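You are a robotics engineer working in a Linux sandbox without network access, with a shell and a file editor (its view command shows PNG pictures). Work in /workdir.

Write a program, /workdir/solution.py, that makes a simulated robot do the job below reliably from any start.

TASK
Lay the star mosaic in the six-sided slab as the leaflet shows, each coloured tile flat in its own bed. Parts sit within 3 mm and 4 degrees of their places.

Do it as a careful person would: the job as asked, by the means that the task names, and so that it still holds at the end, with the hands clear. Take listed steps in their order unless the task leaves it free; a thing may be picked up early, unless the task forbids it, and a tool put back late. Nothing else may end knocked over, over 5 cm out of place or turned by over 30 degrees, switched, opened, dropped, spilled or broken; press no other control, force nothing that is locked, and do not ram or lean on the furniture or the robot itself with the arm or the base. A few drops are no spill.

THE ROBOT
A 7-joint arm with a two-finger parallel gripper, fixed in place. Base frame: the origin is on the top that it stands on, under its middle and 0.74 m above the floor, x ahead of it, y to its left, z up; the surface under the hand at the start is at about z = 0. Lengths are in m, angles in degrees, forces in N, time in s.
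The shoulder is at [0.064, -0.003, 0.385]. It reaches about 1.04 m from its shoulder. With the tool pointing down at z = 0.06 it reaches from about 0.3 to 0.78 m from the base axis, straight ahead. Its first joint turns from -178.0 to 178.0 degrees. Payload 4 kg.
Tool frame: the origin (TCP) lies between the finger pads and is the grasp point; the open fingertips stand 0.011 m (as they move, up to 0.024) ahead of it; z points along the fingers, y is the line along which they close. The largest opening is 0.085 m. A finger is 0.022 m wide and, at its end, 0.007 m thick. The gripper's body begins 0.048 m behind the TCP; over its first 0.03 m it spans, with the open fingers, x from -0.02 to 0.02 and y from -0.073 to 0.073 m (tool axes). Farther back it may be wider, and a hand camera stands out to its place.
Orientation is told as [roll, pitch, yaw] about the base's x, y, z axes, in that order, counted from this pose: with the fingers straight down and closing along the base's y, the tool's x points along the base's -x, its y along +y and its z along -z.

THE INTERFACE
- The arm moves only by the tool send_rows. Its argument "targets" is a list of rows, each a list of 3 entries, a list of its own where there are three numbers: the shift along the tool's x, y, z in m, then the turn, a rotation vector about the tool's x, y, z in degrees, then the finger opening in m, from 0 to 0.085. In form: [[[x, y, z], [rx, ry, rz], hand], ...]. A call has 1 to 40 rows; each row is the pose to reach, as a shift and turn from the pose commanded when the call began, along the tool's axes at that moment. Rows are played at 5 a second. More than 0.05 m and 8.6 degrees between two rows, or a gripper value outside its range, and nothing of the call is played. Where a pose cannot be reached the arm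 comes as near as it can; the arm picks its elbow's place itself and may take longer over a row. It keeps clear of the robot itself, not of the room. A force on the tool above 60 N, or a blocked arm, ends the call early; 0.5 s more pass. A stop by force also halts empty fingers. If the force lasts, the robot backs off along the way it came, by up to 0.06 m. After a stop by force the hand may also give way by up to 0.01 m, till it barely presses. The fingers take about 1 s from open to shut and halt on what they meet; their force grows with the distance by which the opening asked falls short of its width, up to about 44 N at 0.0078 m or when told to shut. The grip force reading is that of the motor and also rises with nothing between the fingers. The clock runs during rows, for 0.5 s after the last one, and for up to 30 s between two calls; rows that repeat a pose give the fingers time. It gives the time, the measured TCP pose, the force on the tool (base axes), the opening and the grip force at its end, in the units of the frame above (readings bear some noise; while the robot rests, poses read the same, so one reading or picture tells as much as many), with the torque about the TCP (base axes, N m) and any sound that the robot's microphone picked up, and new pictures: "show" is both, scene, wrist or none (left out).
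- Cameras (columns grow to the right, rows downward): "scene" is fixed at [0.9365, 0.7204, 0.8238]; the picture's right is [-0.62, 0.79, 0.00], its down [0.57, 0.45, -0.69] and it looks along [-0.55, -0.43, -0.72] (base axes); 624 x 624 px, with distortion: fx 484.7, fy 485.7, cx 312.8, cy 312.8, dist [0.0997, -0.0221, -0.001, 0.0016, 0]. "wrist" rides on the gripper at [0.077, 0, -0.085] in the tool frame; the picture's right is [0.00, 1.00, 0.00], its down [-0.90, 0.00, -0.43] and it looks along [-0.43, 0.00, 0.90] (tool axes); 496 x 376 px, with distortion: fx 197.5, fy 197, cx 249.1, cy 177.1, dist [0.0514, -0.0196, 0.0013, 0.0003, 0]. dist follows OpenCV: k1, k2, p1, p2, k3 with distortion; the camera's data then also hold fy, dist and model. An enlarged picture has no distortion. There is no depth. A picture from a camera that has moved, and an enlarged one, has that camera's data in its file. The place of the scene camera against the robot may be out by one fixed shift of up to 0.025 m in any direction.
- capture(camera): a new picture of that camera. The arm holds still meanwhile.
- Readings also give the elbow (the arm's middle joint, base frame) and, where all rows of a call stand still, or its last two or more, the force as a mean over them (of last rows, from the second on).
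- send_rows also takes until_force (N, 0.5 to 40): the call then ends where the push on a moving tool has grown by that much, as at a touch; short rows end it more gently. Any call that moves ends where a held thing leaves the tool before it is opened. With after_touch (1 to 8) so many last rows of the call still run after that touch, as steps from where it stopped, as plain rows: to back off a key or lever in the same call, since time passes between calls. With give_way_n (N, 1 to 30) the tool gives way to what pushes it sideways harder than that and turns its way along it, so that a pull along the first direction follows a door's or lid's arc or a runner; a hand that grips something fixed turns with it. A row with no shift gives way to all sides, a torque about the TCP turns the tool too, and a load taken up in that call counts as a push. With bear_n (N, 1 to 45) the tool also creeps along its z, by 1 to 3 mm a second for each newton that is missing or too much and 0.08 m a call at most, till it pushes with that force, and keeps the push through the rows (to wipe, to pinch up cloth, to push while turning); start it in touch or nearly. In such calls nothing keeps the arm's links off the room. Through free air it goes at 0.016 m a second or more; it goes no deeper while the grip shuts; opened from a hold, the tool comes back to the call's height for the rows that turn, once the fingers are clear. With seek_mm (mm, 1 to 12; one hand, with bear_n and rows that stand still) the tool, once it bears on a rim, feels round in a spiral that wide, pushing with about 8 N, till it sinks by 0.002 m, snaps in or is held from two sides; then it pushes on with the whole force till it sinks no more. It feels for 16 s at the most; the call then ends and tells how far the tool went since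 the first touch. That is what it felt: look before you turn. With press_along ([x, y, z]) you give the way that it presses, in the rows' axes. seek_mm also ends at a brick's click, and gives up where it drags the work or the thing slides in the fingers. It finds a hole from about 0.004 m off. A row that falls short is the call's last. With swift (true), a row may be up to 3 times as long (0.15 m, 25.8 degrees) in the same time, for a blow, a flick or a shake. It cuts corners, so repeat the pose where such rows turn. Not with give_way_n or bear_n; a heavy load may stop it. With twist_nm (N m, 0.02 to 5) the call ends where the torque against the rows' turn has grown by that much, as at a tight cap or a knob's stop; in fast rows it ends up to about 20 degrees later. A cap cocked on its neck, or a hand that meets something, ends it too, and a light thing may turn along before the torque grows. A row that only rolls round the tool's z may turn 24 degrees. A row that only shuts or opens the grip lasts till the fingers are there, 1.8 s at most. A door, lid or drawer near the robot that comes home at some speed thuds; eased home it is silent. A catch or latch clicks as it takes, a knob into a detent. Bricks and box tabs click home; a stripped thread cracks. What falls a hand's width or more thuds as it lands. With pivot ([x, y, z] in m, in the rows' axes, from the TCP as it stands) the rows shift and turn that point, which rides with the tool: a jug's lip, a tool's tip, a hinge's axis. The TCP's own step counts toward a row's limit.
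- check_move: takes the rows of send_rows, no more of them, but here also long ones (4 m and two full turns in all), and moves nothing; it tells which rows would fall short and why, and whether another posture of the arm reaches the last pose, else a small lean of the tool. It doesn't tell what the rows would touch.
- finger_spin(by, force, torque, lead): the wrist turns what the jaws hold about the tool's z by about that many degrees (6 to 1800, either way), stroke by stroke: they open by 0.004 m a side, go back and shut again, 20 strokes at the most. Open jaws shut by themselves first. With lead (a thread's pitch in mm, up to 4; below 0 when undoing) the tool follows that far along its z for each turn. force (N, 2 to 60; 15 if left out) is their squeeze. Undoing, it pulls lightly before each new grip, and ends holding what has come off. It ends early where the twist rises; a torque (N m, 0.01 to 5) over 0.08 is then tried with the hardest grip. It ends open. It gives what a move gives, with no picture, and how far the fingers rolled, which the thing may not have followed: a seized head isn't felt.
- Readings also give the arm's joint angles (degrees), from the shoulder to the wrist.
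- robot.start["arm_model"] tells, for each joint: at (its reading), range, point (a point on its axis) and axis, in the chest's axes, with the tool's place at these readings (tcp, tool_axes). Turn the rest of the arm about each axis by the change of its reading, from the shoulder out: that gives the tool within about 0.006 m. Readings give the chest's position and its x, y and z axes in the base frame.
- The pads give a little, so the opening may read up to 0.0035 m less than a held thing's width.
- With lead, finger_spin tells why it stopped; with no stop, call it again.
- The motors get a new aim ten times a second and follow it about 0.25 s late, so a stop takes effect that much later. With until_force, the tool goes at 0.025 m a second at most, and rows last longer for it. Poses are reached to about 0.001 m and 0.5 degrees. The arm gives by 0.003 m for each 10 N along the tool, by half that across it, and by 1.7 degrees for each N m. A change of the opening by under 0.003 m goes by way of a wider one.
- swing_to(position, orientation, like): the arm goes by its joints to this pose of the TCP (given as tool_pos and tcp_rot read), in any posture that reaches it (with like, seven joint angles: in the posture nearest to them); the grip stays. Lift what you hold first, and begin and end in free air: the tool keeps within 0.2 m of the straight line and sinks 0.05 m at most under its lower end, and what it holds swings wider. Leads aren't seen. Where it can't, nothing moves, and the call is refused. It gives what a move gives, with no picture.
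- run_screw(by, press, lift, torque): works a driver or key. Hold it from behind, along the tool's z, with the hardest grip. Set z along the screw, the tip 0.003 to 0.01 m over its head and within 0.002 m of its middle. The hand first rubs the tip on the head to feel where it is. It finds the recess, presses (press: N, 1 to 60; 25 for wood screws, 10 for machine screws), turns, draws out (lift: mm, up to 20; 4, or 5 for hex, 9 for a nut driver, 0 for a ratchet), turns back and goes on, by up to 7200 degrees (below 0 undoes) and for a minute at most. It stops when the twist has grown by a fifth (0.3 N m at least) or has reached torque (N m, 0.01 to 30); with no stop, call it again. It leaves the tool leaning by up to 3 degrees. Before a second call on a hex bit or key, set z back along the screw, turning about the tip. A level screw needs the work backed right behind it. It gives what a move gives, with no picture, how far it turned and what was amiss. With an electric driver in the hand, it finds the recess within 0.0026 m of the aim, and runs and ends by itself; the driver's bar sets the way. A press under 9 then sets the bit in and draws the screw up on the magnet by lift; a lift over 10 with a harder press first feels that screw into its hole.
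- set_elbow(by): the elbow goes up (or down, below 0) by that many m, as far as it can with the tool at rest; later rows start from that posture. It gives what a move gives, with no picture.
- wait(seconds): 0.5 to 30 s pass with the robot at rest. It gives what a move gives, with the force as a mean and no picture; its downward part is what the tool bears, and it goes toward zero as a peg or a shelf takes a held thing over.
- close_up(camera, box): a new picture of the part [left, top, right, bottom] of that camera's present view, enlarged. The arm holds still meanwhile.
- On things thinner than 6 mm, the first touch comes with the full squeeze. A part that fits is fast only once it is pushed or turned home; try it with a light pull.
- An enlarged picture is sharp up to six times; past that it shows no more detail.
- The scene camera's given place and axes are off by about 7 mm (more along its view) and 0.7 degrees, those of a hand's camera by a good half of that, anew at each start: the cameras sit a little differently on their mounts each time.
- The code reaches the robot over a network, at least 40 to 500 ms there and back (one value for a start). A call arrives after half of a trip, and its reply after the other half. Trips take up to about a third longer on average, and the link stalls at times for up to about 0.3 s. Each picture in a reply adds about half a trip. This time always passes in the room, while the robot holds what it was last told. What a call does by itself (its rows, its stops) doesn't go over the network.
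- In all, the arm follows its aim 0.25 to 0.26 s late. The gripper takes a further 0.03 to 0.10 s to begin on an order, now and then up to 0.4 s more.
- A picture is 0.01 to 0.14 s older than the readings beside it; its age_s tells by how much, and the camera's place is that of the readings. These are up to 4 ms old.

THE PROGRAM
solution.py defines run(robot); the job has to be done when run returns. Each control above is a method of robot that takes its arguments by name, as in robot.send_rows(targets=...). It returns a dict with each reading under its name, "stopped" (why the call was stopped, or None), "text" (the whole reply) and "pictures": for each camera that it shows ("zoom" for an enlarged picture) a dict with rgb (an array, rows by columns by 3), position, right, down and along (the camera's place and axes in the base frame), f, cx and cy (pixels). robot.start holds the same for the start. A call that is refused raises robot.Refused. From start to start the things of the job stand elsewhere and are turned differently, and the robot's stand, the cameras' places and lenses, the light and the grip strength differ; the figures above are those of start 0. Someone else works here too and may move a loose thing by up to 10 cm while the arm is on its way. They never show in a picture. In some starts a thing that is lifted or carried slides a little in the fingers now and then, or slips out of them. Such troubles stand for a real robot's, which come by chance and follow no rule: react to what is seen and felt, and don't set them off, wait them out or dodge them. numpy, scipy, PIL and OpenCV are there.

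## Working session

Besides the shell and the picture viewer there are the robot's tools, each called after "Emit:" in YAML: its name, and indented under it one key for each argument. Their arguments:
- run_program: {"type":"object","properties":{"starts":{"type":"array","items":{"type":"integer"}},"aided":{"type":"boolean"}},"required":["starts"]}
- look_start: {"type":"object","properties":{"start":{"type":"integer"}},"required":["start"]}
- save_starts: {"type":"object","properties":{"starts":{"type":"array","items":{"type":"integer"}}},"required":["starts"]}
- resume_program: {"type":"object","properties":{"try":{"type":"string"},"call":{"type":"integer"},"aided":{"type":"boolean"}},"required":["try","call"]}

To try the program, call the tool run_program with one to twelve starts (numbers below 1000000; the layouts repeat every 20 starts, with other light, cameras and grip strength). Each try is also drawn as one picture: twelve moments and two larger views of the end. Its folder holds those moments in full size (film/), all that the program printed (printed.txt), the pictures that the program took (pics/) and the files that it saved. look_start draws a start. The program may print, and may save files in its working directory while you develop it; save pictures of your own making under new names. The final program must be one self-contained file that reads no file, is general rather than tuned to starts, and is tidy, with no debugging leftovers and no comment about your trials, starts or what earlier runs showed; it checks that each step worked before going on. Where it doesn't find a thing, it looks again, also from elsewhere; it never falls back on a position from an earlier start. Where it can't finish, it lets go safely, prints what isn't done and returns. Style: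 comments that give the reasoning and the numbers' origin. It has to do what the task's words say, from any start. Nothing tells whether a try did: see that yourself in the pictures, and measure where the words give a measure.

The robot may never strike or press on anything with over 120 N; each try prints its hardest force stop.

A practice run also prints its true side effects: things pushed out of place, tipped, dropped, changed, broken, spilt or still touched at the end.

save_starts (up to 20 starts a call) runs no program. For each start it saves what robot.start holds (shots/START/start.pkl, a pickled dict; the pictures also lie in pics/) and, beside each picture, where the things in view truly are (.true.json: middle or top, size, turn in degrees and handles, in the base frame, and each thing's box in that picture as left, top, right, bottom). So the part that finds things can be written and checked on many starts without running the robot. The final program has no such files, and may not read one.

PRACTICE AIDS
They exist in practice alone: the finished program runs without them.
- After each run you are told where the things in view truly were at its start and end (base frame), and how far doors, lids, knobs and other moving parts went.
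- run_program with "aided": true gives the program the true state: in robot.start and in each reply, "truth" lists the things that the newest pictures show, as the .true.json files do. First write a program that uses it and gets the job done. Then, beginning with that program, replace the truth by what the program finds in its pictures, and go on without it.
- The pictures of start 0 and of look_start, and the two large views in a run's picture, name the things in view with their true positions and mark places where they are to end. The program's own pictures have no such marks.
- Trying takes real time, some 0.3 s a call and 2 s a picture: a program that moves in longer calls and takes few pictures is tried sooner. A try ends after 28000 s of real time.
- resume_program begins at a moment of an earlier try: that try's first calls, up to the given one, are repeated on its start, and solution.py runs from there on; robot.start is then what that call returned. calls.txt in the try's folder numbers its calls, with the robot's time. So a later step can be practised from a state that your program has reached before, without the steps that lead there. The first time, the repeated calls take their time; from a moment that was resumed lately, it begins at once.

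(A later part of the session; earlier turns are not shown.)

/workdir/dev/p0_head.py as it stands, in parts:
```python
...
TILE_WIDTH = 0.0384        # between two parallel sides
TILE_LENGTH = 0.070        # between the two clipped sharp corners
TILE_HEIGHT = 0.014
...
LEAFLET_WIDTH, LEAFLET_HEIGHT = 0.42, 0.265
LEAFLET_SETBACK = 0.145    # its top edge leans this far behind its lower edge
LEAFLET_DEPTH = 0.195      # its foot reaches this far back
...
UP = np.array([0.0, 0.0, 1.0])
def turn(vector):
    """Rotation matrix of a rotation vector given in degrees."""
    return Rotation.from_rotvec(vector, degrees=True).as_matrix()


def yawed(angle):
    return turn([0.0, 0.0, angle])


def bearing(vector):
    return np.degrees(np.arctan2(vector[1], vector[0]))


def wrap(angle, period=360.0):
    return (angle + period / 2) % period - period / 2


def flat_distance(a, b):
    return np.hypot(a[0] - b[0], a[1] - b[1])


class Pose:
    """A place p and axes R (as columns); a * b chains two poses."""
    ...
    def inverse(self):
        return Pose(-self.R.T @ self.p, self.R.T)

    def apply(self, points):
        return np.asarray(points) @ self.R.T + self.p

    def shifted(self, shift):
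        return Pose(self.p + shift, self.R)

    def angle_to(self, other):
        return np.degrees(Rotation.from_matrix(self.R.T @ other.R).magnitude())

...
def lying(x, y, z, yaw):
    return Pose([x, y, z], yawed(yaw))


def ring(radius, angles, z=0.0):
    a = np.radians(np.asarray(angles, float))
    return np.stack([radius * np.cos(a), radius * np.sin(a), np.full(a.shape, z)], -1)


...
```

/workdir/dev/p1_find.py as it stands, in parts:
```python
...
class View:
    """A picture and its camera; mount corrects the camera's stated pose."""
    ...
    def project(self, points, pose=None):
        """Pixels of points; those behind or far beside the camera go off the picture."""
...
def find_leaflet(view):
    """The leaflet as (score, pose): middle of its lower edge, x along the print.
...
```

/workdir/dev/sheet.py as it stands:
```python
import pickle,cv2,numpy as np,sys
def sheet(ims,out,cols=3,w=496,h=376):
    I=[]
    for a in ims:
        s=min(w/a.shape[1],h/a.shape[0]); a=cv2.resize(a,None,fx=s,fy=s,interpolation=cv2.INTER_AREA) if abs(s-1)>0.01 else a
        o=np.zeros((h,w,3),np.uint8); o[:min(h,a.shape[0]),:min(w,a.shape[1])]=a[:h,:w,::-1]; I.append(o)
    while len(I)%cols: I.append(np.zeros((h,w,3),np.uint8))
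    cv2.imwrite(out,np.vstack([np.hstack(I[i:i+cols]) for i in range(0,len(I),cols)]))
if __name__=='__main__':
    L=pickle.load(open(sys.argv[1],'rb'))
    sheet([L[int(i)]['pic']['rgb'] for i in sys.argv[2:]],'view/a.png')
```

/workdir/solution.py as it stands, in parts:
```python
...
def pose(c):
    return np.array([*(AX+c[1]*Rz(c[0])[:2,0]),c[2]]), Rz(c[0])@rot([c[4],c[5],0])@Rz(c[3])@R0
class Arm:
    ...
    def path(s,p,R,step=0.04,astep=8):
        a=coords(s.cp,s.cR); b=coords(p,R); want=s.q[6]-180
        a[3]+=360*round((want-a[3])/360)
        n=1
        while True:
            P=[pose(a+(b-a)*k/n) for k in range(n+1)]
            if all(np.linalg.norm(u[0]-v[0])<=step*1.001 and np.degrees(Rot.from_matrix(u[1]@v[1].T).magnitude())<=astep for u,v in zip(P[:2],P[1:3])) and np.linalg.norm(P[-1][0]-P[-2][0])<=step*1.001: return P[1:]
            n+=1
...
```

```bash
cd /workdir && cat > dev/p3_arm.py <<'EOF'
# ------------------------------------------------------------------- the arm
# From the arm model in robot.start: the first joint's axis, the shoulder, and
# the wrist joint's distance behind the TCP.
AXIS = np.array([0.06, 0.0, 0.0])
SHOULDER = np.array([0.06, 0.0, 0.385])
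WRIST_BACK = 0.3095
# The elbow's range lets the wrist lie 0.237 to 0.735 m from the shoulder.
WRIST_SPAN = (0.248, 0.722)
# Joint 7 is at its stop when the camera is on the robot's side of the hand
# (spin 0 or -360) and in mid-range when it is on the far side (-180).
SPIN_RANGE = (-335.0, -25.0)
POINTING_DOWN = np.diag([-1.0, 1.0, -1.0])
FINGER_WIDTH = 0.022
OPEN, SHUT = 0.085, 0.0


def tip_lead(opening):
    """How far the fingertips stand ahead of the TCP; found by touching the table."""
    return np.interp(opening, [0, 0.02, 0.038, 0.045, 0.06, 0.07, 0.085],
                     [0.0238, 0.0238, 0.0226, 0.0217, 0.019, 0.0162, 0.0108])


def to_polar(pose):
    """A tool pose as bearing, radius, height, spin and lean about the first joint."""
    azimuth = bearing(pose.p - AXIS)
    relative = yawed(-azimuth) @ pose.R @ POINTING_DOWN
    hinge = np.cross(UP, relative[:, 2])
    sine = np.linalg.norm(hinge)
    lean = hinge / max(sine, 1e-9) * np.degrees(np.arctan2(sine, relative[2, 2]))
    spin = bearing((turn(-lean) @ relative)[:, 0]) % 360 - 360
    return np.array([azimuth, flat_distance(pose.p, AXIS), pose.p[2], spin, lean[0], lean[1]])


def from_polar(polar):
    azimuth, radius, z, spin, lean_x, lean_y = polar
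    return Pose(AXIS + ring(radius, azimuth, z),
                yawed(azimuth) @ turn([lean_x, lean_y, 0]) @ yawed(spin) @ POINTING_DOWN)


def wrist_of(pose):
    return pose.p - WRIST_BACK * pose.R[:, 2]


def in_reach(pose):
    span = np.linalg.norm(wrist_of(pose) - SHOULDER)
    return (WRIST_SPAN[0] <= span <= WRIST_SPAN[1]
            and SPIN_RANGE[0] <= to_polar(pose)[3] <= SPIN_RANGE[1])


def pulled_into_reach(pose):
    """The pose, shifted level just so far that the elbow can serve it."""
    arm = wrist_of(pose) - SHOULDER
    span = np.clip(np.linalg.norm(arm), *WRIST_SPAN)
    level = np.hypot(*arm[:2])
    wanted = np.sqrt(max(span ** 2 - arm[2] ** 2, 0))
    return pose.shifted(arm * [1, 1, 0] * (wanted / level - 1))


def backed_off(pose, distance):
    return pose.shifted(-distance * pose.R[:, 2])


def straight(start, goal, step=0.04):
    """Rows along a straight line, within the limits for one row."""
    twist = Rotation.from_matrix(goal.R @ start.R.T).as_rotvec(degrees=True)
    count = int(max(np.linalg.norm(goal.p - start.p) / step, np.linalg.norm(twist) / 8)) + 1
    return [Pose(start.p + share * (goal.p - start.p), turn(share * twist) @ start.R)
            for share in np.arange(1, count + 1) / count]


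def hand_shape(opening):
    """The hand as balls (x, y, z, radius) in tool axes, from its data and side views."""
    lead, half = tip_lead(opening), opening / 2
    balls = [(0, 0, -0.09, 0.045), (0, 0, -0.14, 0.045), (0, 0, -0.2, 0.045),
             (0, 0, -0.26, 0.05), (0, 0, -0.31, 0.06), (0.087, 0, -0.108, 0.026),
             (-0.045, 0, -0.12, 0.025)]
    for side in (-1, 1):
        balls += [(0, side * (half + 0.012), lead - 0.055, 0.018), (0, side * 0.058, -0.07, 0.018),
                  (0.06, side * 0.03, -0.165, 0.028)]
        for x in (-FINGER_WIDTH / 2, 0, FINGER_WIDTH / 2):
            balls += [(x, side * half, lead, 0), (x, side * (half + 0.0075), lead, 0),
                      (x, side * (half + 0.014), lead - 0.016, 0)]
    return np.array(balls)


def prism_gap(points, pose, normals, half_width, top):
    """Distance of points from an upright prism with sides at these bearings."""
    local = pose.inverse().apply(points)
    sideways = np.abs(local @ ring(1.0, normals).T).max(-1) - half_width
    return np.maximum(sideways, local[..., 2] - top)


def leaflet_gap(points, leaflet):
    """Distance of points from the wedge that the leaflet and its foot fill."""
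    x, y, z = np.moveaxis(leaflet.inverse().apply(points), -1, 0)
    face = (z * LEAFLET_SETBACK - y * LEAFLET_HEIGHT) / np.hypot(LEAFLET_SETBACK, LEAFLET_HEIGHT)
    outside = np.stack([np.abs(x) - LEAFLET_WIDTH / 2,
                        np.maximum.reduce([face, z - LEAFLET_HEIGHT, y - LEAFLET_DEPTH, -y])])
    return np.linalg.norm(np.maximum(outside, 0), axis=0) + np.minimum(outside.max(0), 0)


class Arm:
    """Moves in base-frame poses. Rows are reckoned from the measured pose, so an
    early stop or a row that falls short leaves no error behind."""

    def __init__(self, robot):
        self.robot = robot
        self.opening = OPEN
        self.note(robot.start)

    def note(self, reply):
        self.reply = reply
        rotation = Rotation.from_euler("xyz", reply["tcp_rot"], degrees=True).as_matrix()
        self.pose = Pose(reply["tool_pos"], rotation @ POINTING_DOWN)

    @property
    def gap(self):
        return self.reply["opening"]

    def targets(self, poses):
        steps = [self.pose.inverse() * pose for pose in poses]
        return [[step.p.tolist(), Rotation.from_matrix(step.R).as_rotvec(degrees=True).tolist(),
                 float(self.opening)] for step in steps]

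    def follow(self, poses, opening=None, **options):
        """Plays the poses as rows; true if the arm came to the last one."""
        if opening is not None:
            self.opening = opening
        for first in range(0, len(poses), 36):
            part = poses[first:first + 36]
            lead_in = straight(self.pose, part[0], 0.048)[:-1]
            self.note(self.robot.send_rows(targets=self.targets(lead_in + part)[:40], **options))
            if (self.reply["stopped"] or np.linalg.norm(self.pose.p - part[-1].p) > 0.012
                    or self.pose.angle_to(part[-1]) > 3):
                return False
        return True

    def line(self, goal, opening=None, step=0.04, **options):
        return self.follow(straight(self.pose, goal, step), opening, **options)

    def feel(self, goal, force=4.0):
        """A slow straight move that ends at a touch; true if nothing was touched."""
        return self.line(goal, step=0.004, until_force=force)

    def settle(self, goal, tolerance=0.0006):
        """The joints stick by up to a millimetre; small corrections take that out."""
        for _ in range(3):
            if np.linalg.norm(self.pose.p - goal.p) < tolerance and self.pose.angle_to(goal) < 0.5:
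                break
            if not self.feel(goal):
                return False
        return True

    def grip(self, opening):
        self.follow([self.pose], opening)

    def can_follow(self, poses):
        poses = poses[::-1][::len(poses) // 40 + 1][::-1]
        try:
            return "short" not in self.robot.check_move(targets=self.targets(poses))["text"]
        except self.robot.Refused:
            return False

    def route(self, goal, height):
        """Rows up to the height, round the first joint, and down to the goal.

        Going round keeps clear of the robot's own stand, and counting the spin
        from the joint readings keeps joint 7 away from its stop.
        """
        start, end = to_polar(self.pose), to_polar(goal)
        joints = self.reply["joint angles"]
        spin = joints[6] + joints[4] * np.cos(np.radians(joints[5])) - 180
        start[3] = spin + wrap(start[3] - spin)
        start[2], end[2] = max(start[2], height), max(end[2], height)
        change = np.abs(end - start)
        length = np.hypot(np.radians(change[0]) * max(start[1], end[1]), np.hypot(*change[1:3]))
        angle = np.hypot(abs(end[0] + end[3] - start[0] - start[3]), np.hypot(*change[4:]))
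        count = int(max(length / 0.042, angle / 7.5)) + 1
        corners = [pulled_into_reach(from_polar(start + share * (end - start)))
                   for share in np.arange(count + 1) / count] + [goal]
        poses, last = [], self.pose
        for corner in corners:
            if np.linalg.norm(corner.p - last.p) > 0.002 or corner.angle_to(last) > 1 or corner is goal:
                poses += straight(last, corner, 0.048)
                last = corner
        return poses


EOF
cat > dev/collect.py <<'EOF'
import pickle
def grip_on(side, pitch, depth):
    y = ring(1.0, side); z = turn(pitch * y) @ -UP; x = np.cross(y, z)
    tip = UP * (TILE_HEIGHT / 2 - depth + FINGER_WIDTH / 2 * abs(x[2]))
    a, b = np.meshgrid(np.linspace(-0.5, 0.5, 23) * FINGER_WIDTH, np.linspace(0, 0.02, 41))
    pad = tip + np.outer(a, x) - np.outer(b, z)
    tip = tip - pad[pad[:, 2] < TILE_HEIGHT / 2].mean(0) * [1, 1, 0]
    return Pose(tip - tip_lead(TILE_LENGTH if side % 180 == 0 else TILE_WIDTH) * z, np.array([x, y, z]).T)
def run(robot):
    arm=Arm(robot); log=[]; w=robot.start['pictures']['wrist']; cam=arm.pose.inverse()*View(w).pose
    def zoom(pt,half,tag,**kw):
        v=View(w); v.pose=arm.pose*cam
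        uv=v.project(pt+ring(half,np.arange(0,360,30))); lo=np.maximum(uv.min(0),0); hi=np.minimum(uv.max(0),[496,376])
        r=robot.close_up(camera='wrist',box=[int(lo[0]),int(lo[1]),int(hi[0]),int(hi[1])])
        log.append(dict(tag=tag,p=arm.pose.p,R=arm.pose.R,pic=r['pictures']['zoom'],truth=r.get('truth'),op=arm.gap,**kw)); return r
    def cap(c,tag):
        r=robot.capture(camera=c); log.append(dict(tag=tag,p=arm.pose.p,R=arm.pose.R,pic=r['pictures'][c],truth=r.get('truth'))); return r
    def go(goal,h,op=None):
        ok=arm.follow(arm.route(goal,h),op)
        print('  go',to_polar(goal).round(2),ok,'t',arm.reply['time'],np.round(arm.reply['joint angles']).astype(int),'elbow',arm.reply['elbow'][2],((arm.pose.p-goal.p)*1000).round(1)); return ok
    go(from_polar([-50,0.36,0.33,-150,0,0]),0.33)
    T=cap('scene','survey')['truth']; cap('wrist','survey')
    leaf=find_leaflet(View(log[0]['pic'])); print('leaflet',leaf[0],leaf[1].p,leaf[1].yaw); leaf=leaf[1]
    slab=np.array([t for t in T if 'slab' in t['name']][0]['centre'])
    for spin in (-290,-180,-70):
        az=bearing(slab-AXIS); R=yawed(az+spin)@POINTING_DOWN
        p=slab+[0,0,0.25]-R@(cam.p+[-0.06,0,0]); 
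        go(pulled_into_reach(Pose(p,R)),0.15)
        zoom(slab,0.13,'slab')
    cap('wrist','wide'); T=cap('scene','scene')['truth']
    tiles=sorted([t for t in T if t['name'].endswith('tile')],key=lambda t:-bearing(np.array(t['centre'])-AXIS))
    for t in tiles:
        tp=lying(*t['centre'],t['yaw']); C=[]
        for side in (60,120,240,300,0,180):
            for pitch in range(-60,61,5):
                g=tp*grip_on(side,pitch,0.005 if abs(pitch)<8 else 0.01)
                if in_reach(g) and in_reach(backed_off(g,0.03)):
                    h=hand_shape(0.06); P=g.apply(h[:,:3]); lg=(leaflet_gap(P,leaf)-h[:,3]).min()
                    if lg>0.02 and (P[:,2]-h[:,3])[h[:,3]>0].min()>0.02: C.append((abs(pitch)+(12 if side%180==0 else 0)+abs(to_polar(g)[3]+180)/50,side,pitch,lg,g))
        C.sort(key=lambda c:c[0]); g=None
        for n,c in enumerate(C[:25]):
            look=pulled_into_reach(backed_off(c[4],0.1))
            if arm.can_follow(arm.route(look,0.1)+straight(look,c[4])): g=c[4]; break
        if g is None: print('NO GRASP',t,len(C)); continue
        print(t['name'],t['centre'],'n',n,'side',c[1],'pitch',c[2],'leafgap %.3f'%c[3])
        go(look,0.1,OPEN); r=zoom(tp.p,0.09,'far',name=t['name'],at=tp.p)
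        now=[x for x in r['truth'] if x['name']==t['name'] and flat_distance(x['centre'],tp.p)<0.005]
        if not now: print('  MOVED before far'); continue
        ok=arm.line(backed_off(g,0.03),OPEN if c[1]%180==0 else 0.056); r=zoom(tp.p,0.045,'near',name=t['name'],at=tp.p)
        if not ok: print('  near failed',arm.reply['text'][-200:])
        now=[x for x in r['truth'] if x['name']==t['name'] and flat_distance(x['centre'],tp.p)<0.005]
        if not now: print('  MOVED before near')
        arm.line(look)
    pickle.dump(log,open('log.pkl','wb'))
EOF
cat dev/p0_head.py dev/p1_find.py dev/p3_arm.py dev/collect.py > solution.py
```

```text
(no output)
```

Emit:
run_program:
  starts: [6,7,17]
  aided: true

```text
start 6: the program ran to its end; ended at 83 s after 88 calls; force stops 0; side effects: none; picture: runs/006_start6/film.png
truly, at the start (base frame, m): six-sided slab middle [0.335, 0.25, 0.009], turned 90.0 degrees; yellow tile middle [0.399, -0.224, 0.015], turned -118.0 degrees; red tile middle [0.325, 0.452, 0.015], turned -85.0 degrees; yellow tile middle [0.379, 0.651, 0.015], turned 107.0 degrees; red tile middle [0.451, 0.03, 0.015], turned -162.0 degrees; yellow tile middle [0.153, -0.059, 0.007], turned -100.0 degrees; red tile middle [0.489, 0.42, 0.007], turned -67.0 degrees; blue tile middle [0.273, -0.233, 0.013], turned 38.0 degrees; teal tile middle [0.401, 0.445, 0.015], turned -81.0 degrees; white tile middle [0.395, -0.091, 0.015], turned 18.0 degrees; blue tile middle [0.449, 0.76, 0.007], turned -71.0 degrees; teal tile middle [0.263, 0.027, 0.007], turned 63.0 degrees; white tile middle [0.589, 0.507, 0.007], turned -19.0 degrees
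truly, at the end (base frame, m): six-sided slab middle [0.335, 0.25, 0.009], turned 90.0 degrees; yellow tile middle [0.399, -0.224, 0.015], turned -118.0 degrees; red tile middle [0.325, 0.452, 0.015], turned -85.0 degrees; yellow tile middle [0.379, 0.651, 0.015], turned 107.0 degrees; red tile middle [0.451, 0.03, 0.015], turned -162.0 degrees; yellow tile middle [0.153, -0.059, 0.007], turned -100.0 degrees; red tile middle [0.489, 0.42, 0.007], turned -67.0 degrees; blue tile middle [0.273, -0.233, 0.013], turned 38.0 degrees; teal tile middle [0.401, 0.445, 0.015], turned -81.0 degrees; white tile middle [0.395, -0.091, 0.015], turned 18.0 degrees; blue tile middle [0.449, 0.76, 0.007], turned -71.0 degrees; teal tile middle [0.263, 0.027, 0.007], turned 63.0 degrees; white tile middle [0.589, 0.507, 0.007], turned -19.0 degrees; first tile board middle [0.382, -0.095, 0.004], turned 85.0 degrees
 6.3720e+01  7.2000e-01  1.4000e-01 -1.6672e+02  1.1500e+00 -4.8700e+00] True t 24.6 [ 58  69 -19  39  18  69   7] elbow 0.5339 [-4.2  2.2  0.5]
blue tile [0.449, 0.76, 0.007] n 0 side 60 pitch 30 leafgap 0.199
  go [ 6.1790e+01  8.0000e-01  1.2000e-01 -1.6279e+02  8.8700e+00 -2.8660e+01] True t 28.9 [ 49  70 -24  53  18  31  14] elbow 0.5297 [ 1.   2.1 -4.4]
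red tile [0.325, 0.452, 0.015] n 0 side 60 pitch 0 leafgap 0.109
  go [ 5.9620e+01  5.2000e-01  1.4000e-01 -1.7462e+02  0.0000e+00  0.0000e+00] True t 33.9 [ 50  48 -16  88  16  47  -7] elbow 0.6715 [ 2.2 -0.3  6. ]
teal tile [0.401, 0.445, 0.015] n 0 side 60 pitch 0 leafgap 0.180
  go [ 5.2540e+01  5.6000e-01  1.4000e-01 -1.6354e+02  0.0000e+00  0.0000e+00] True t 38.0 [ 44  52 -17  80  17  51   4] elbow 0.6457 [-0.3  3.3 -1.4]
red tile [0.489, 0.42, 0.007] n 0 side 60 pitch 0 leafgap 0.254
  go [ 4.4390e+01  6.0000e-01  1.3000e-01 -1.4139e+02  0.0000e+00  0.0000e+00] True t 42.1 [ 34  57 -20  70  21  56  26] elbow 0.6161 [ 1.7 -1.8  0.3]
white tile [0.589, 0.507, 0.007] n 0 side 300 pitch 5 leafgap 0.359
  go [ 4.420e+01  7.200e-01  1.300e-01 -2.132e+02 -2.740e+00 -4.180e+00] True t 47.7 [ 45  72  -3  33   6  71 -36] elbow 0.5179 [-1.4  0.6 -2.1]
teal tile [0.263, 0.027, 0.007] n 0 side 240 pitch -10 leafgap 0.336
  go [ 9.7500e+00  2.2000e-01  1.3000e-01 -1.5675e+02 -3.9500e+00  9.1900e+00] True t 54.6 [  9  32  -7 138  20  20  -1] elbow 0.7413 [1.7 1.5 1.6]
red tile [0.451, 0.03, 0.015] n 0 side 60 pitch 0 leafgap 0.433
  go [ 4.3900e+00  3.9000e-01  1.4000e-01 -1.9639e+02  0.0000e+00  0.0000e+00] True t 59.3 [  3  36  -2 117   2  28 -19] elbow 0.7291 [-3.8  4.8 -1.8]
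white tile [0.395, -0.091, 0.015] n 0 side 240 pitch 0 leafgap 0.503
  go [-1.520e+01  3.500e-01  1.400e-01 -1.768e+02  0.000e+00  0.000e+00] True t 63.5 [-20  33  -5 125   7  22  -3] elbow 0.7391 [-2.5 -3.5  0.4]
yellow tile [0.153, -0.059, 0.007] n 5 side 0 pitch -25 leafgap 0.415
  go [-2.5990e+01  1.5000e-01  1.1000e-01 -1.6401e+02 -6.8900e+00  2.4030e+01] True t 68.5 [-20  40  -2 137  10  28  -1] elbow 0.7089 [3.  0.1 0.5]
yellow tile [0.399, -0.224, 0.015] n 0 side 300 pitch 0 leafgap 0.633
  go [-3.3460e+01  4.1000e-01  1.4000e-01 -2.3454e+02  0.0000e+00  0.0000e+00] True t 74.2 [-23  37  15 114 -18  31 -38] elbow 0.7174 [-1.3  0.7  0.2]
blue tile [0.273, -0.233, 0.013] n 0 side 240 pitch 0 leafgap 0.593
  go [ -47.57    0.32    0.14 -124.43    0.      0.  ] True t 80.2 [-56  32 -12 130  18  20  37] elbow 0.7429 [4.  1.2 1.5]

start 7: the program ran to its end; ended at 84 s after 84 calls; force stops 0; side effects: none; picture: runs/006_start7/film.png
truly, at the start (base frame, m): six-sided slab middle [0.33, 0.188, 0.009], turned -172.0 degrees; yellow tile middle [0.291, 0.011, 0.015], turned 166.0 degrees; red tile middle [0.295, 0.386, 0.015], turned -153.0 degrees; yellow tile middle [0.309, 0.498, 0.015], turned -81.0 degrees; red tile middle [0.158, -0.072, 0.007], turned -24.0 degrees; yellow tile middle [0.421, -0.107, 0.015], turned -141.0 degrees; red tile middle [0.445, 0.614, 0.014], turned 5.0 degrees; blue tile middle [0.245, -0.219, 0.011], turned 155.0 degrees; teal tile middle [0.497, 0.459, 0.007], turned 117.0 degrees; white tile middle [0.241, -0.311, 0.007], turned -109.0 degrees; blue tile middle [0.308, 0.598, 0.015], turned -90.0 degrees; teal tile middle [0.547, 0.087, 0.007], turned -60.0 degrees; white tile middle [0.415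, 0.489, 0.015], turned 107.0 degrees; first tile board middle [0.355, -0.095, 0.004], turned 90.0 degrees; second tile board middle [0.355, 0.499, 0.004], turned 90.0 degrees
truly, at the end (base frame, m): six-sided slab middle [0.33, 0.188, 0.009], turned -172.0 degrees; yellow tile middle [0.291, 0.011, 0.015], turned 166.0 degrees; red tile middle [0.295, 0.386, 0.015], turned -153.0 degrees; yellow tile middle [0.309, 0.498, 0.015], turned -81.0 degrees; red tile middle [0.158, -0.072, 0.007], turned -24.0 degrees; yellow tile middle [0.421, -0.107, 0.015], turned -141.0 degrees; red tile middle [0.445, 0.614, 0.014], turned 5.0 degrees; blue tile middle [0.245, -0.219, 0.011], turned 155.0 degrees; teal tile middle [0.497, 0.459, 0.007], turned 117.0 degrees; white tile middle [0.241, -0.311, 0.007], turned -109.0 degrees; blue tile middle [0.308, 0.598, 0.015], turned -90.0 degrees; teal tile middle [0.547, 0.087, 0.007], turned -60.0 degrees; white tile middle [0.415, 0.489, 0.015], turned 107.0 degrees; first tile board middle [0.355, -0.095, 0.004], turned 90.0 degrees
748e+02  0.0000e+00  0.0000e+00] True t 25.1 [ 60  62 -19  55  19  65 -17] elbow 0.58 [ 3.1 -1.1 -0.4]
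yellow tile [0.309, 0.498, 0.015] n 0 side 60 pitch 0 leafgap 0.079
  go [ 6.3430e+01  5.6000e-01  1.4000e-01 -1.7443e+02  0.0000e+00  0.0000e+00] True t 29.3 [ 51  52 -22  81  22  51 -11] elbow 0.6415 [ 0.1  0.6 -2.8]
red tile [0.295, 0.386, 0.015] n 0 side 120 pitch 0 leafgap 0.065
  go [ 5.8670e+01  4.5000e-01  1.4000e-01 -1.8167e+02  0.0000e+00  0.0000e+00] True t 34.8 [ 46  42 -19 104  22  37 -21] elbow 0.6969 [ 0.3  0.9 -1.4]
red tile [0.445, 0.614, 0.014] n 0 side 300 pitch 5 leafgap 0.221
  go [ 5.8210e+01  7.2000e-01  1.4000e-01 -2.0321e+02 -1.9700e+00 -4.6000e+00] True t 39.6 [ 56  69 -12  39  14  69 -29] elbow 0.5358 [-0.1 -1.3 -3.2]
white tile [0.415, 0.489, 0.015] n 0 side 240 pitch 0 leafgap 0.178
  go [ 5.4020e+01  6.0000e-01  1.4000e-01 -1.5702e+02  0.0000e+00  0.0000e+00] True t 44.3 [ 43  58 -23  68  23  58   8] elbow 0.6137 [-0.8 -0.2  0.3]
teal tile [0.497, 0.459, 0.007] n 0 side 240 pitch 0 leafgap 0.244
  go [ 4.6410e+01  6.3000e-01  1.3000e-01 -1.3941e+02  0.0000e+00  0.0000e+00] True t 48.5 [ 36  62 -25  60  25  62  26] elbow 0.586 [-0.2 -0.3  0.1]
teal tile [0.547, 0.087, 0.007] n 0 side 300 pitch 0 leafgap 0.386
  go [ 1.0130e+01  4.9000e-01  1.3000e-01 -2.2013e+02  0.0000e+00  0.0000e+00] True t 56.7 [ 11  44   1  96  -2  40 -39] elbow 0.6852 [2.2 0.  3. ]
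yellow tile [0.291, 0.011, 0.015] n 0 side 120 pitch -5 leafgap 0.274
  go [ 3.2500e+00  2.4000e-01  1.4000e-01 -1.6725e+02 -1.1000e+00  4.8800e+00] True t 61.4 [ -3  29  -9 139  17  19  -6] elbow 0.7539 [ 0.6 -1.7  1.1]
yellow tile [0.421, -0.107, 0.015] n 0 side 60 pitch 0 leafgap 0.434
  go [-1.6510e+01  3.8000e-01  1.4000e-01 -1.5449e+02  0.0000e+00  0.0000e+00] True t 65.7 [-26  36 -13 119  16  27  10] elbow 0.7264 [-0.8  2.9 -0.8]
red tile [0.158, -0.072, 0.007] n 1 side 300 pitch -25 leafgap 0.325
  go [-2.4820e+01  1.6000e-01  1.2000e-01 -1.4918e+02 -1.2810e+01  2.1470e+01] True t 70.6 [-14  39  -4 138  20  29  -4] elbow 0.7072 [-0.8  0.6 -2.4]
blue tile [0.245, -0.219, 0.011] n 0 side 60 pitch 0 leafgap 0.496
  go [-4.9810e+01  2.9000e-01  1.4000e-01 -1.8519e+02  0.0000e+00  0.0000e+00] True t 75.9 [-51  30  -1 136   1  14  -6] elbow 0.7492 [-1.7  0.1 -0.7]
white tile [0.241, -0.311, 0.007] n 0 side 300 pitch 0 leafgap 0.581
  go [-5.980e+01  3.600e-01  1.300e-01 -1.992e+02  0.000e+00  0.000e+00] True t 81.7 [-58  35   3 123  -4  22 -15] elbow 0.7298 [-1.8  2.4 -1.1]

start 17: the program ran to its end; ended at 89 s after 83 calls; force stops 0; side effects: none; picture: runs/006_start17/film.png
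truly, at the start (base frame, m): six-sided slab middle [0.346, -0.071, 0.009], turned -131.0 degrees; yellow tile middle [0.37, -0.468, 0.007], turned 12.0 degrees; red tile middle [0.529, 0.052, 0.015], turned 85.0 degrees; yellow tile middle [0.625, 0.133, 0.015], turned 132.0 degrees; red tile middle [0.151, -0.286, 0.015], turned -138.0 degrees; yellow tile middle [0.376, -0.35, 0.007], turned 49.0 degrees; red tile middle [0.781, 0.127, 0.012], turned -161.0 degrees; blue tile middle [0.074, -0.181, 0.007], turned -28.0 degrees; teal tile middle [0.719, -0.005, 0.007], turned 32.0 degrees; white tile middle [0.072, -0.416, 0.014], turned -82.0 degrees; blue tile middle [0.753, 0.256, 0.007], turned 174.0 degrees; teal tile middle [0.444, -0.266, 0.007], turned 91.0 degrees; white tile middle [0.597, -0.197, 0.007], turned 73.0 degrees; second tile board middle [0.603, 0.104, 0.004], turned 39.0 degrees; mosaic leaflet middle [0.49, 0.322, 0.133], turned 45.0 degrees
truly, at the end (base frame, m): six-sided slab middle [0.346, -0.071, 0.009], turned -131.0 degrees; yellow tile middle [0.37, -0.468, 0.007], turned 12.0 degrees; red tile middle [0.529, 0.052, 0.015], turned 85.0 degrees; yellow tile middle [0.625, 0.133, 0.015], turned 132.0 degrees; red tile middle [0.151, -0.286, 0.015], turned -138.0 degrees; yellow tile middle [0.376, -0.35, 0.007], turned 49.0 degrees; red tile middle [0.781, 0.127, 0.012], turned -161.0 degrees; blue tile middle [0.074, -0.181, 0.007], turned -28.0 degrees; teal tile middle [0.719, -0.005, 0.007], turned 32.0 degrees; white tile middle [0.072, -0.416, 0.014], turned -82.0 degrees; blue tile middle [0.753, 0.256, 0.007], turned 174.0 degrees; teal tile middle [0.444, -0.266, 0.007], turned 91.0 degrees; white tile middle [0.597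, -0.197, 0.007], turned 73.0 degrees; first tile board middle [0.184, -0.318, 0.004], turned 45.0 degrees
3000e-01 -1.7623e+02  3.3000e-01 -4.9900e+00] True t 26.0 [ 12  75 -36  33  36  74  -8] elbow 0.5024 [0.  0.5 1.2]
yellow tile [0.625, 0.133, 0.015] n 0 side 120 pitch 0 leafgap 0.133
  go [ 1.3250e+01  5.8000e-01  1.4000e-01 -2.1125e+02  0.0000e+00  0.0000e+00] True t 31.5 [ -2  57 -30  74  30  57 -52] elbow 0.6153 [ 3.  -2.5  0.3]
red tile [0.781, 0.127, 0.012] n 0 side 60 pitch 5 leafgap 0.234
  go [ 1.0260e+01  7.2000e-01  1.4000e-01 -2.0126e+02 -1.8100e+00 -4.6600e+00] True t 36.0 [  4  73 -30  35  32  73 -32] elbow 0.5132 [-0.1 -1.4  1.6]
red tile [0.529, 0.052, 0.015] n 0 side 240 pitch 0 leafgap 0.112
  go [   6.33    0.47    0.14 -131.33    0.      0.  ] True t 41.9 [-21  52 -46 100  48  50   8] elbow 0.6468 [-0.5 -0.8 -1.2]
teal tile [0.719, -0.005, 0.007] n 0 side 240 pitch 0 leafgap 0.277
  go [-4.3000e-01  6.6000e-01  1.3000e-01 -1.7757e+02  0.0000e+00  0.0000e+00] True t 47.5 [-12  67 -34  52  34  69 -13] elbow 0.549 [-1.8 -0.1 -0.4]
white tile [0.597, -0.197, 0.007] n 0 side 120 pitch 0 leafgap 0.350
  go [-2.0150e+01  5.7000e-01  1.3000e-01 -2.3685e+02  0.0000e+00  0.0000e+00] True t 53.4 [-30  54 -19  77  19  52 -70] elbow 0.6312 [ 1.2  0.1 -0.4]
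teal tile [0.444, -0.266, 0.007] n 0 side 120 pitch 0 leafgap 0.360
  go [-3.4710e+01  4.7000e-01  1.3000e-01 -2.0429e+02  0.0000e+00  0.0000e+00] True t 58.1 [-50  45 -24 101  26  39 -47] elbow 0.6811 [-0.5 -1.  -1. ]
yellow tile [0.376, -0.35, 0.007] n 0 side 120 pitch 0 leafgap 0.431
  go [-4.7920e+01  4.7000e-01  1.3000e-01 -2.3308e+02  0.0000e+00  0.0000e+00] True t 63.0 [-58  44 -14 101  16  37 -66] elbow 0.6925 [-0.6  1.2  1.5]
yellow tile [0.37, -0.468, 0.007] n 0 side 240 pitch 0 leafgap 0.520
  go [-5.6480e+01  5.6000e-01  1.3000e-01 -1.4152e+02  0.0000e+00  0.0000e+00] True t 69.1 [-75  57 -36  79  37  56  12] elbow 0.6159 [ 0.3 -1.2 -0.3]
red tile [0.151, -0.286, 0.015] n 0 side 300 pitch 0 leafgap 0.423
  go [-7.2350e+01  3.0000e-01  1.4000e-01 -2.1565e+02  0.0000e+00  0.0000e+00] True t 75.6 [-79  30  -9 134  17  17 -53] elbow 0.7479 [-0.8  1.2 -1.2]
blue tile [0.074, -0.181, 0.007] n 0 side 240 pitch -15 leafgap 0.372
  go [-8.1850e+01  2.1000e-01  1.3000e-01 -1.5615e+02 -6.0600e+00  1.3720e+01] True t 80.8 [-92  37 -22 136  36  29 -20] elbow 0.7245 [-1.2 -0.4 -1.9]
white tile [0.072, -0.416, 0.014] n 0 side 240 pitch 0 leafgap 0.571
  go [-8.8350e+01  4.2000e-01  1.4000e-01 -2.0365e+02  0.0000e+00  0.0000e+00] True t 86.2 [-98  39 -13 111  16  32 -38] elbow 0.7129 [-0.1 -0.6 -0.9]
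```

```bash
cd /workdir && python3 -c "
import sys; sys.path.insert(0,'dev')
from sheet import *
ims=[]
for s in (6,7,17):
    L=pickle.load(open(f'runs/006_start{s}/log.pkl','rb'))
    ims+=[l['pic']['rgb'] for l in L if l['tag']=='near' and l['name'][0] in 'wy']
    ims+=[l['pic']['rgb'] for l in L if l['tag']=='far' and l['name'][0] in 'w']
    ims+=[l['pic']['rgb'] for l in L if l['tag'] in ('slab',)][:1]
sheet(ims,'view/a.png',4,372,282)
"
python3 - <<'EOF'
s=open('/workdir/dev/collect.py').read()
s=s.replace("ok=arm.follow(arm.route(goal,h),op)","ok=arm.follow(arm.route(goal,h)+[goal]*2,op)")
s=s.replace("def run(robot):\n","def run(robot):\n    out=open('out.txt','w',buffering=1); print=lambda *a: out.write(' '.join(map(str,a))+'\\n')\n")
open('/workdir/dev/collect.py','w').write(s)
EOF
cat dev/p0_head.py dev/p1_find.py dev/p3_arm.py dev/collect.py > solution.py
```

```text
(no output)
```

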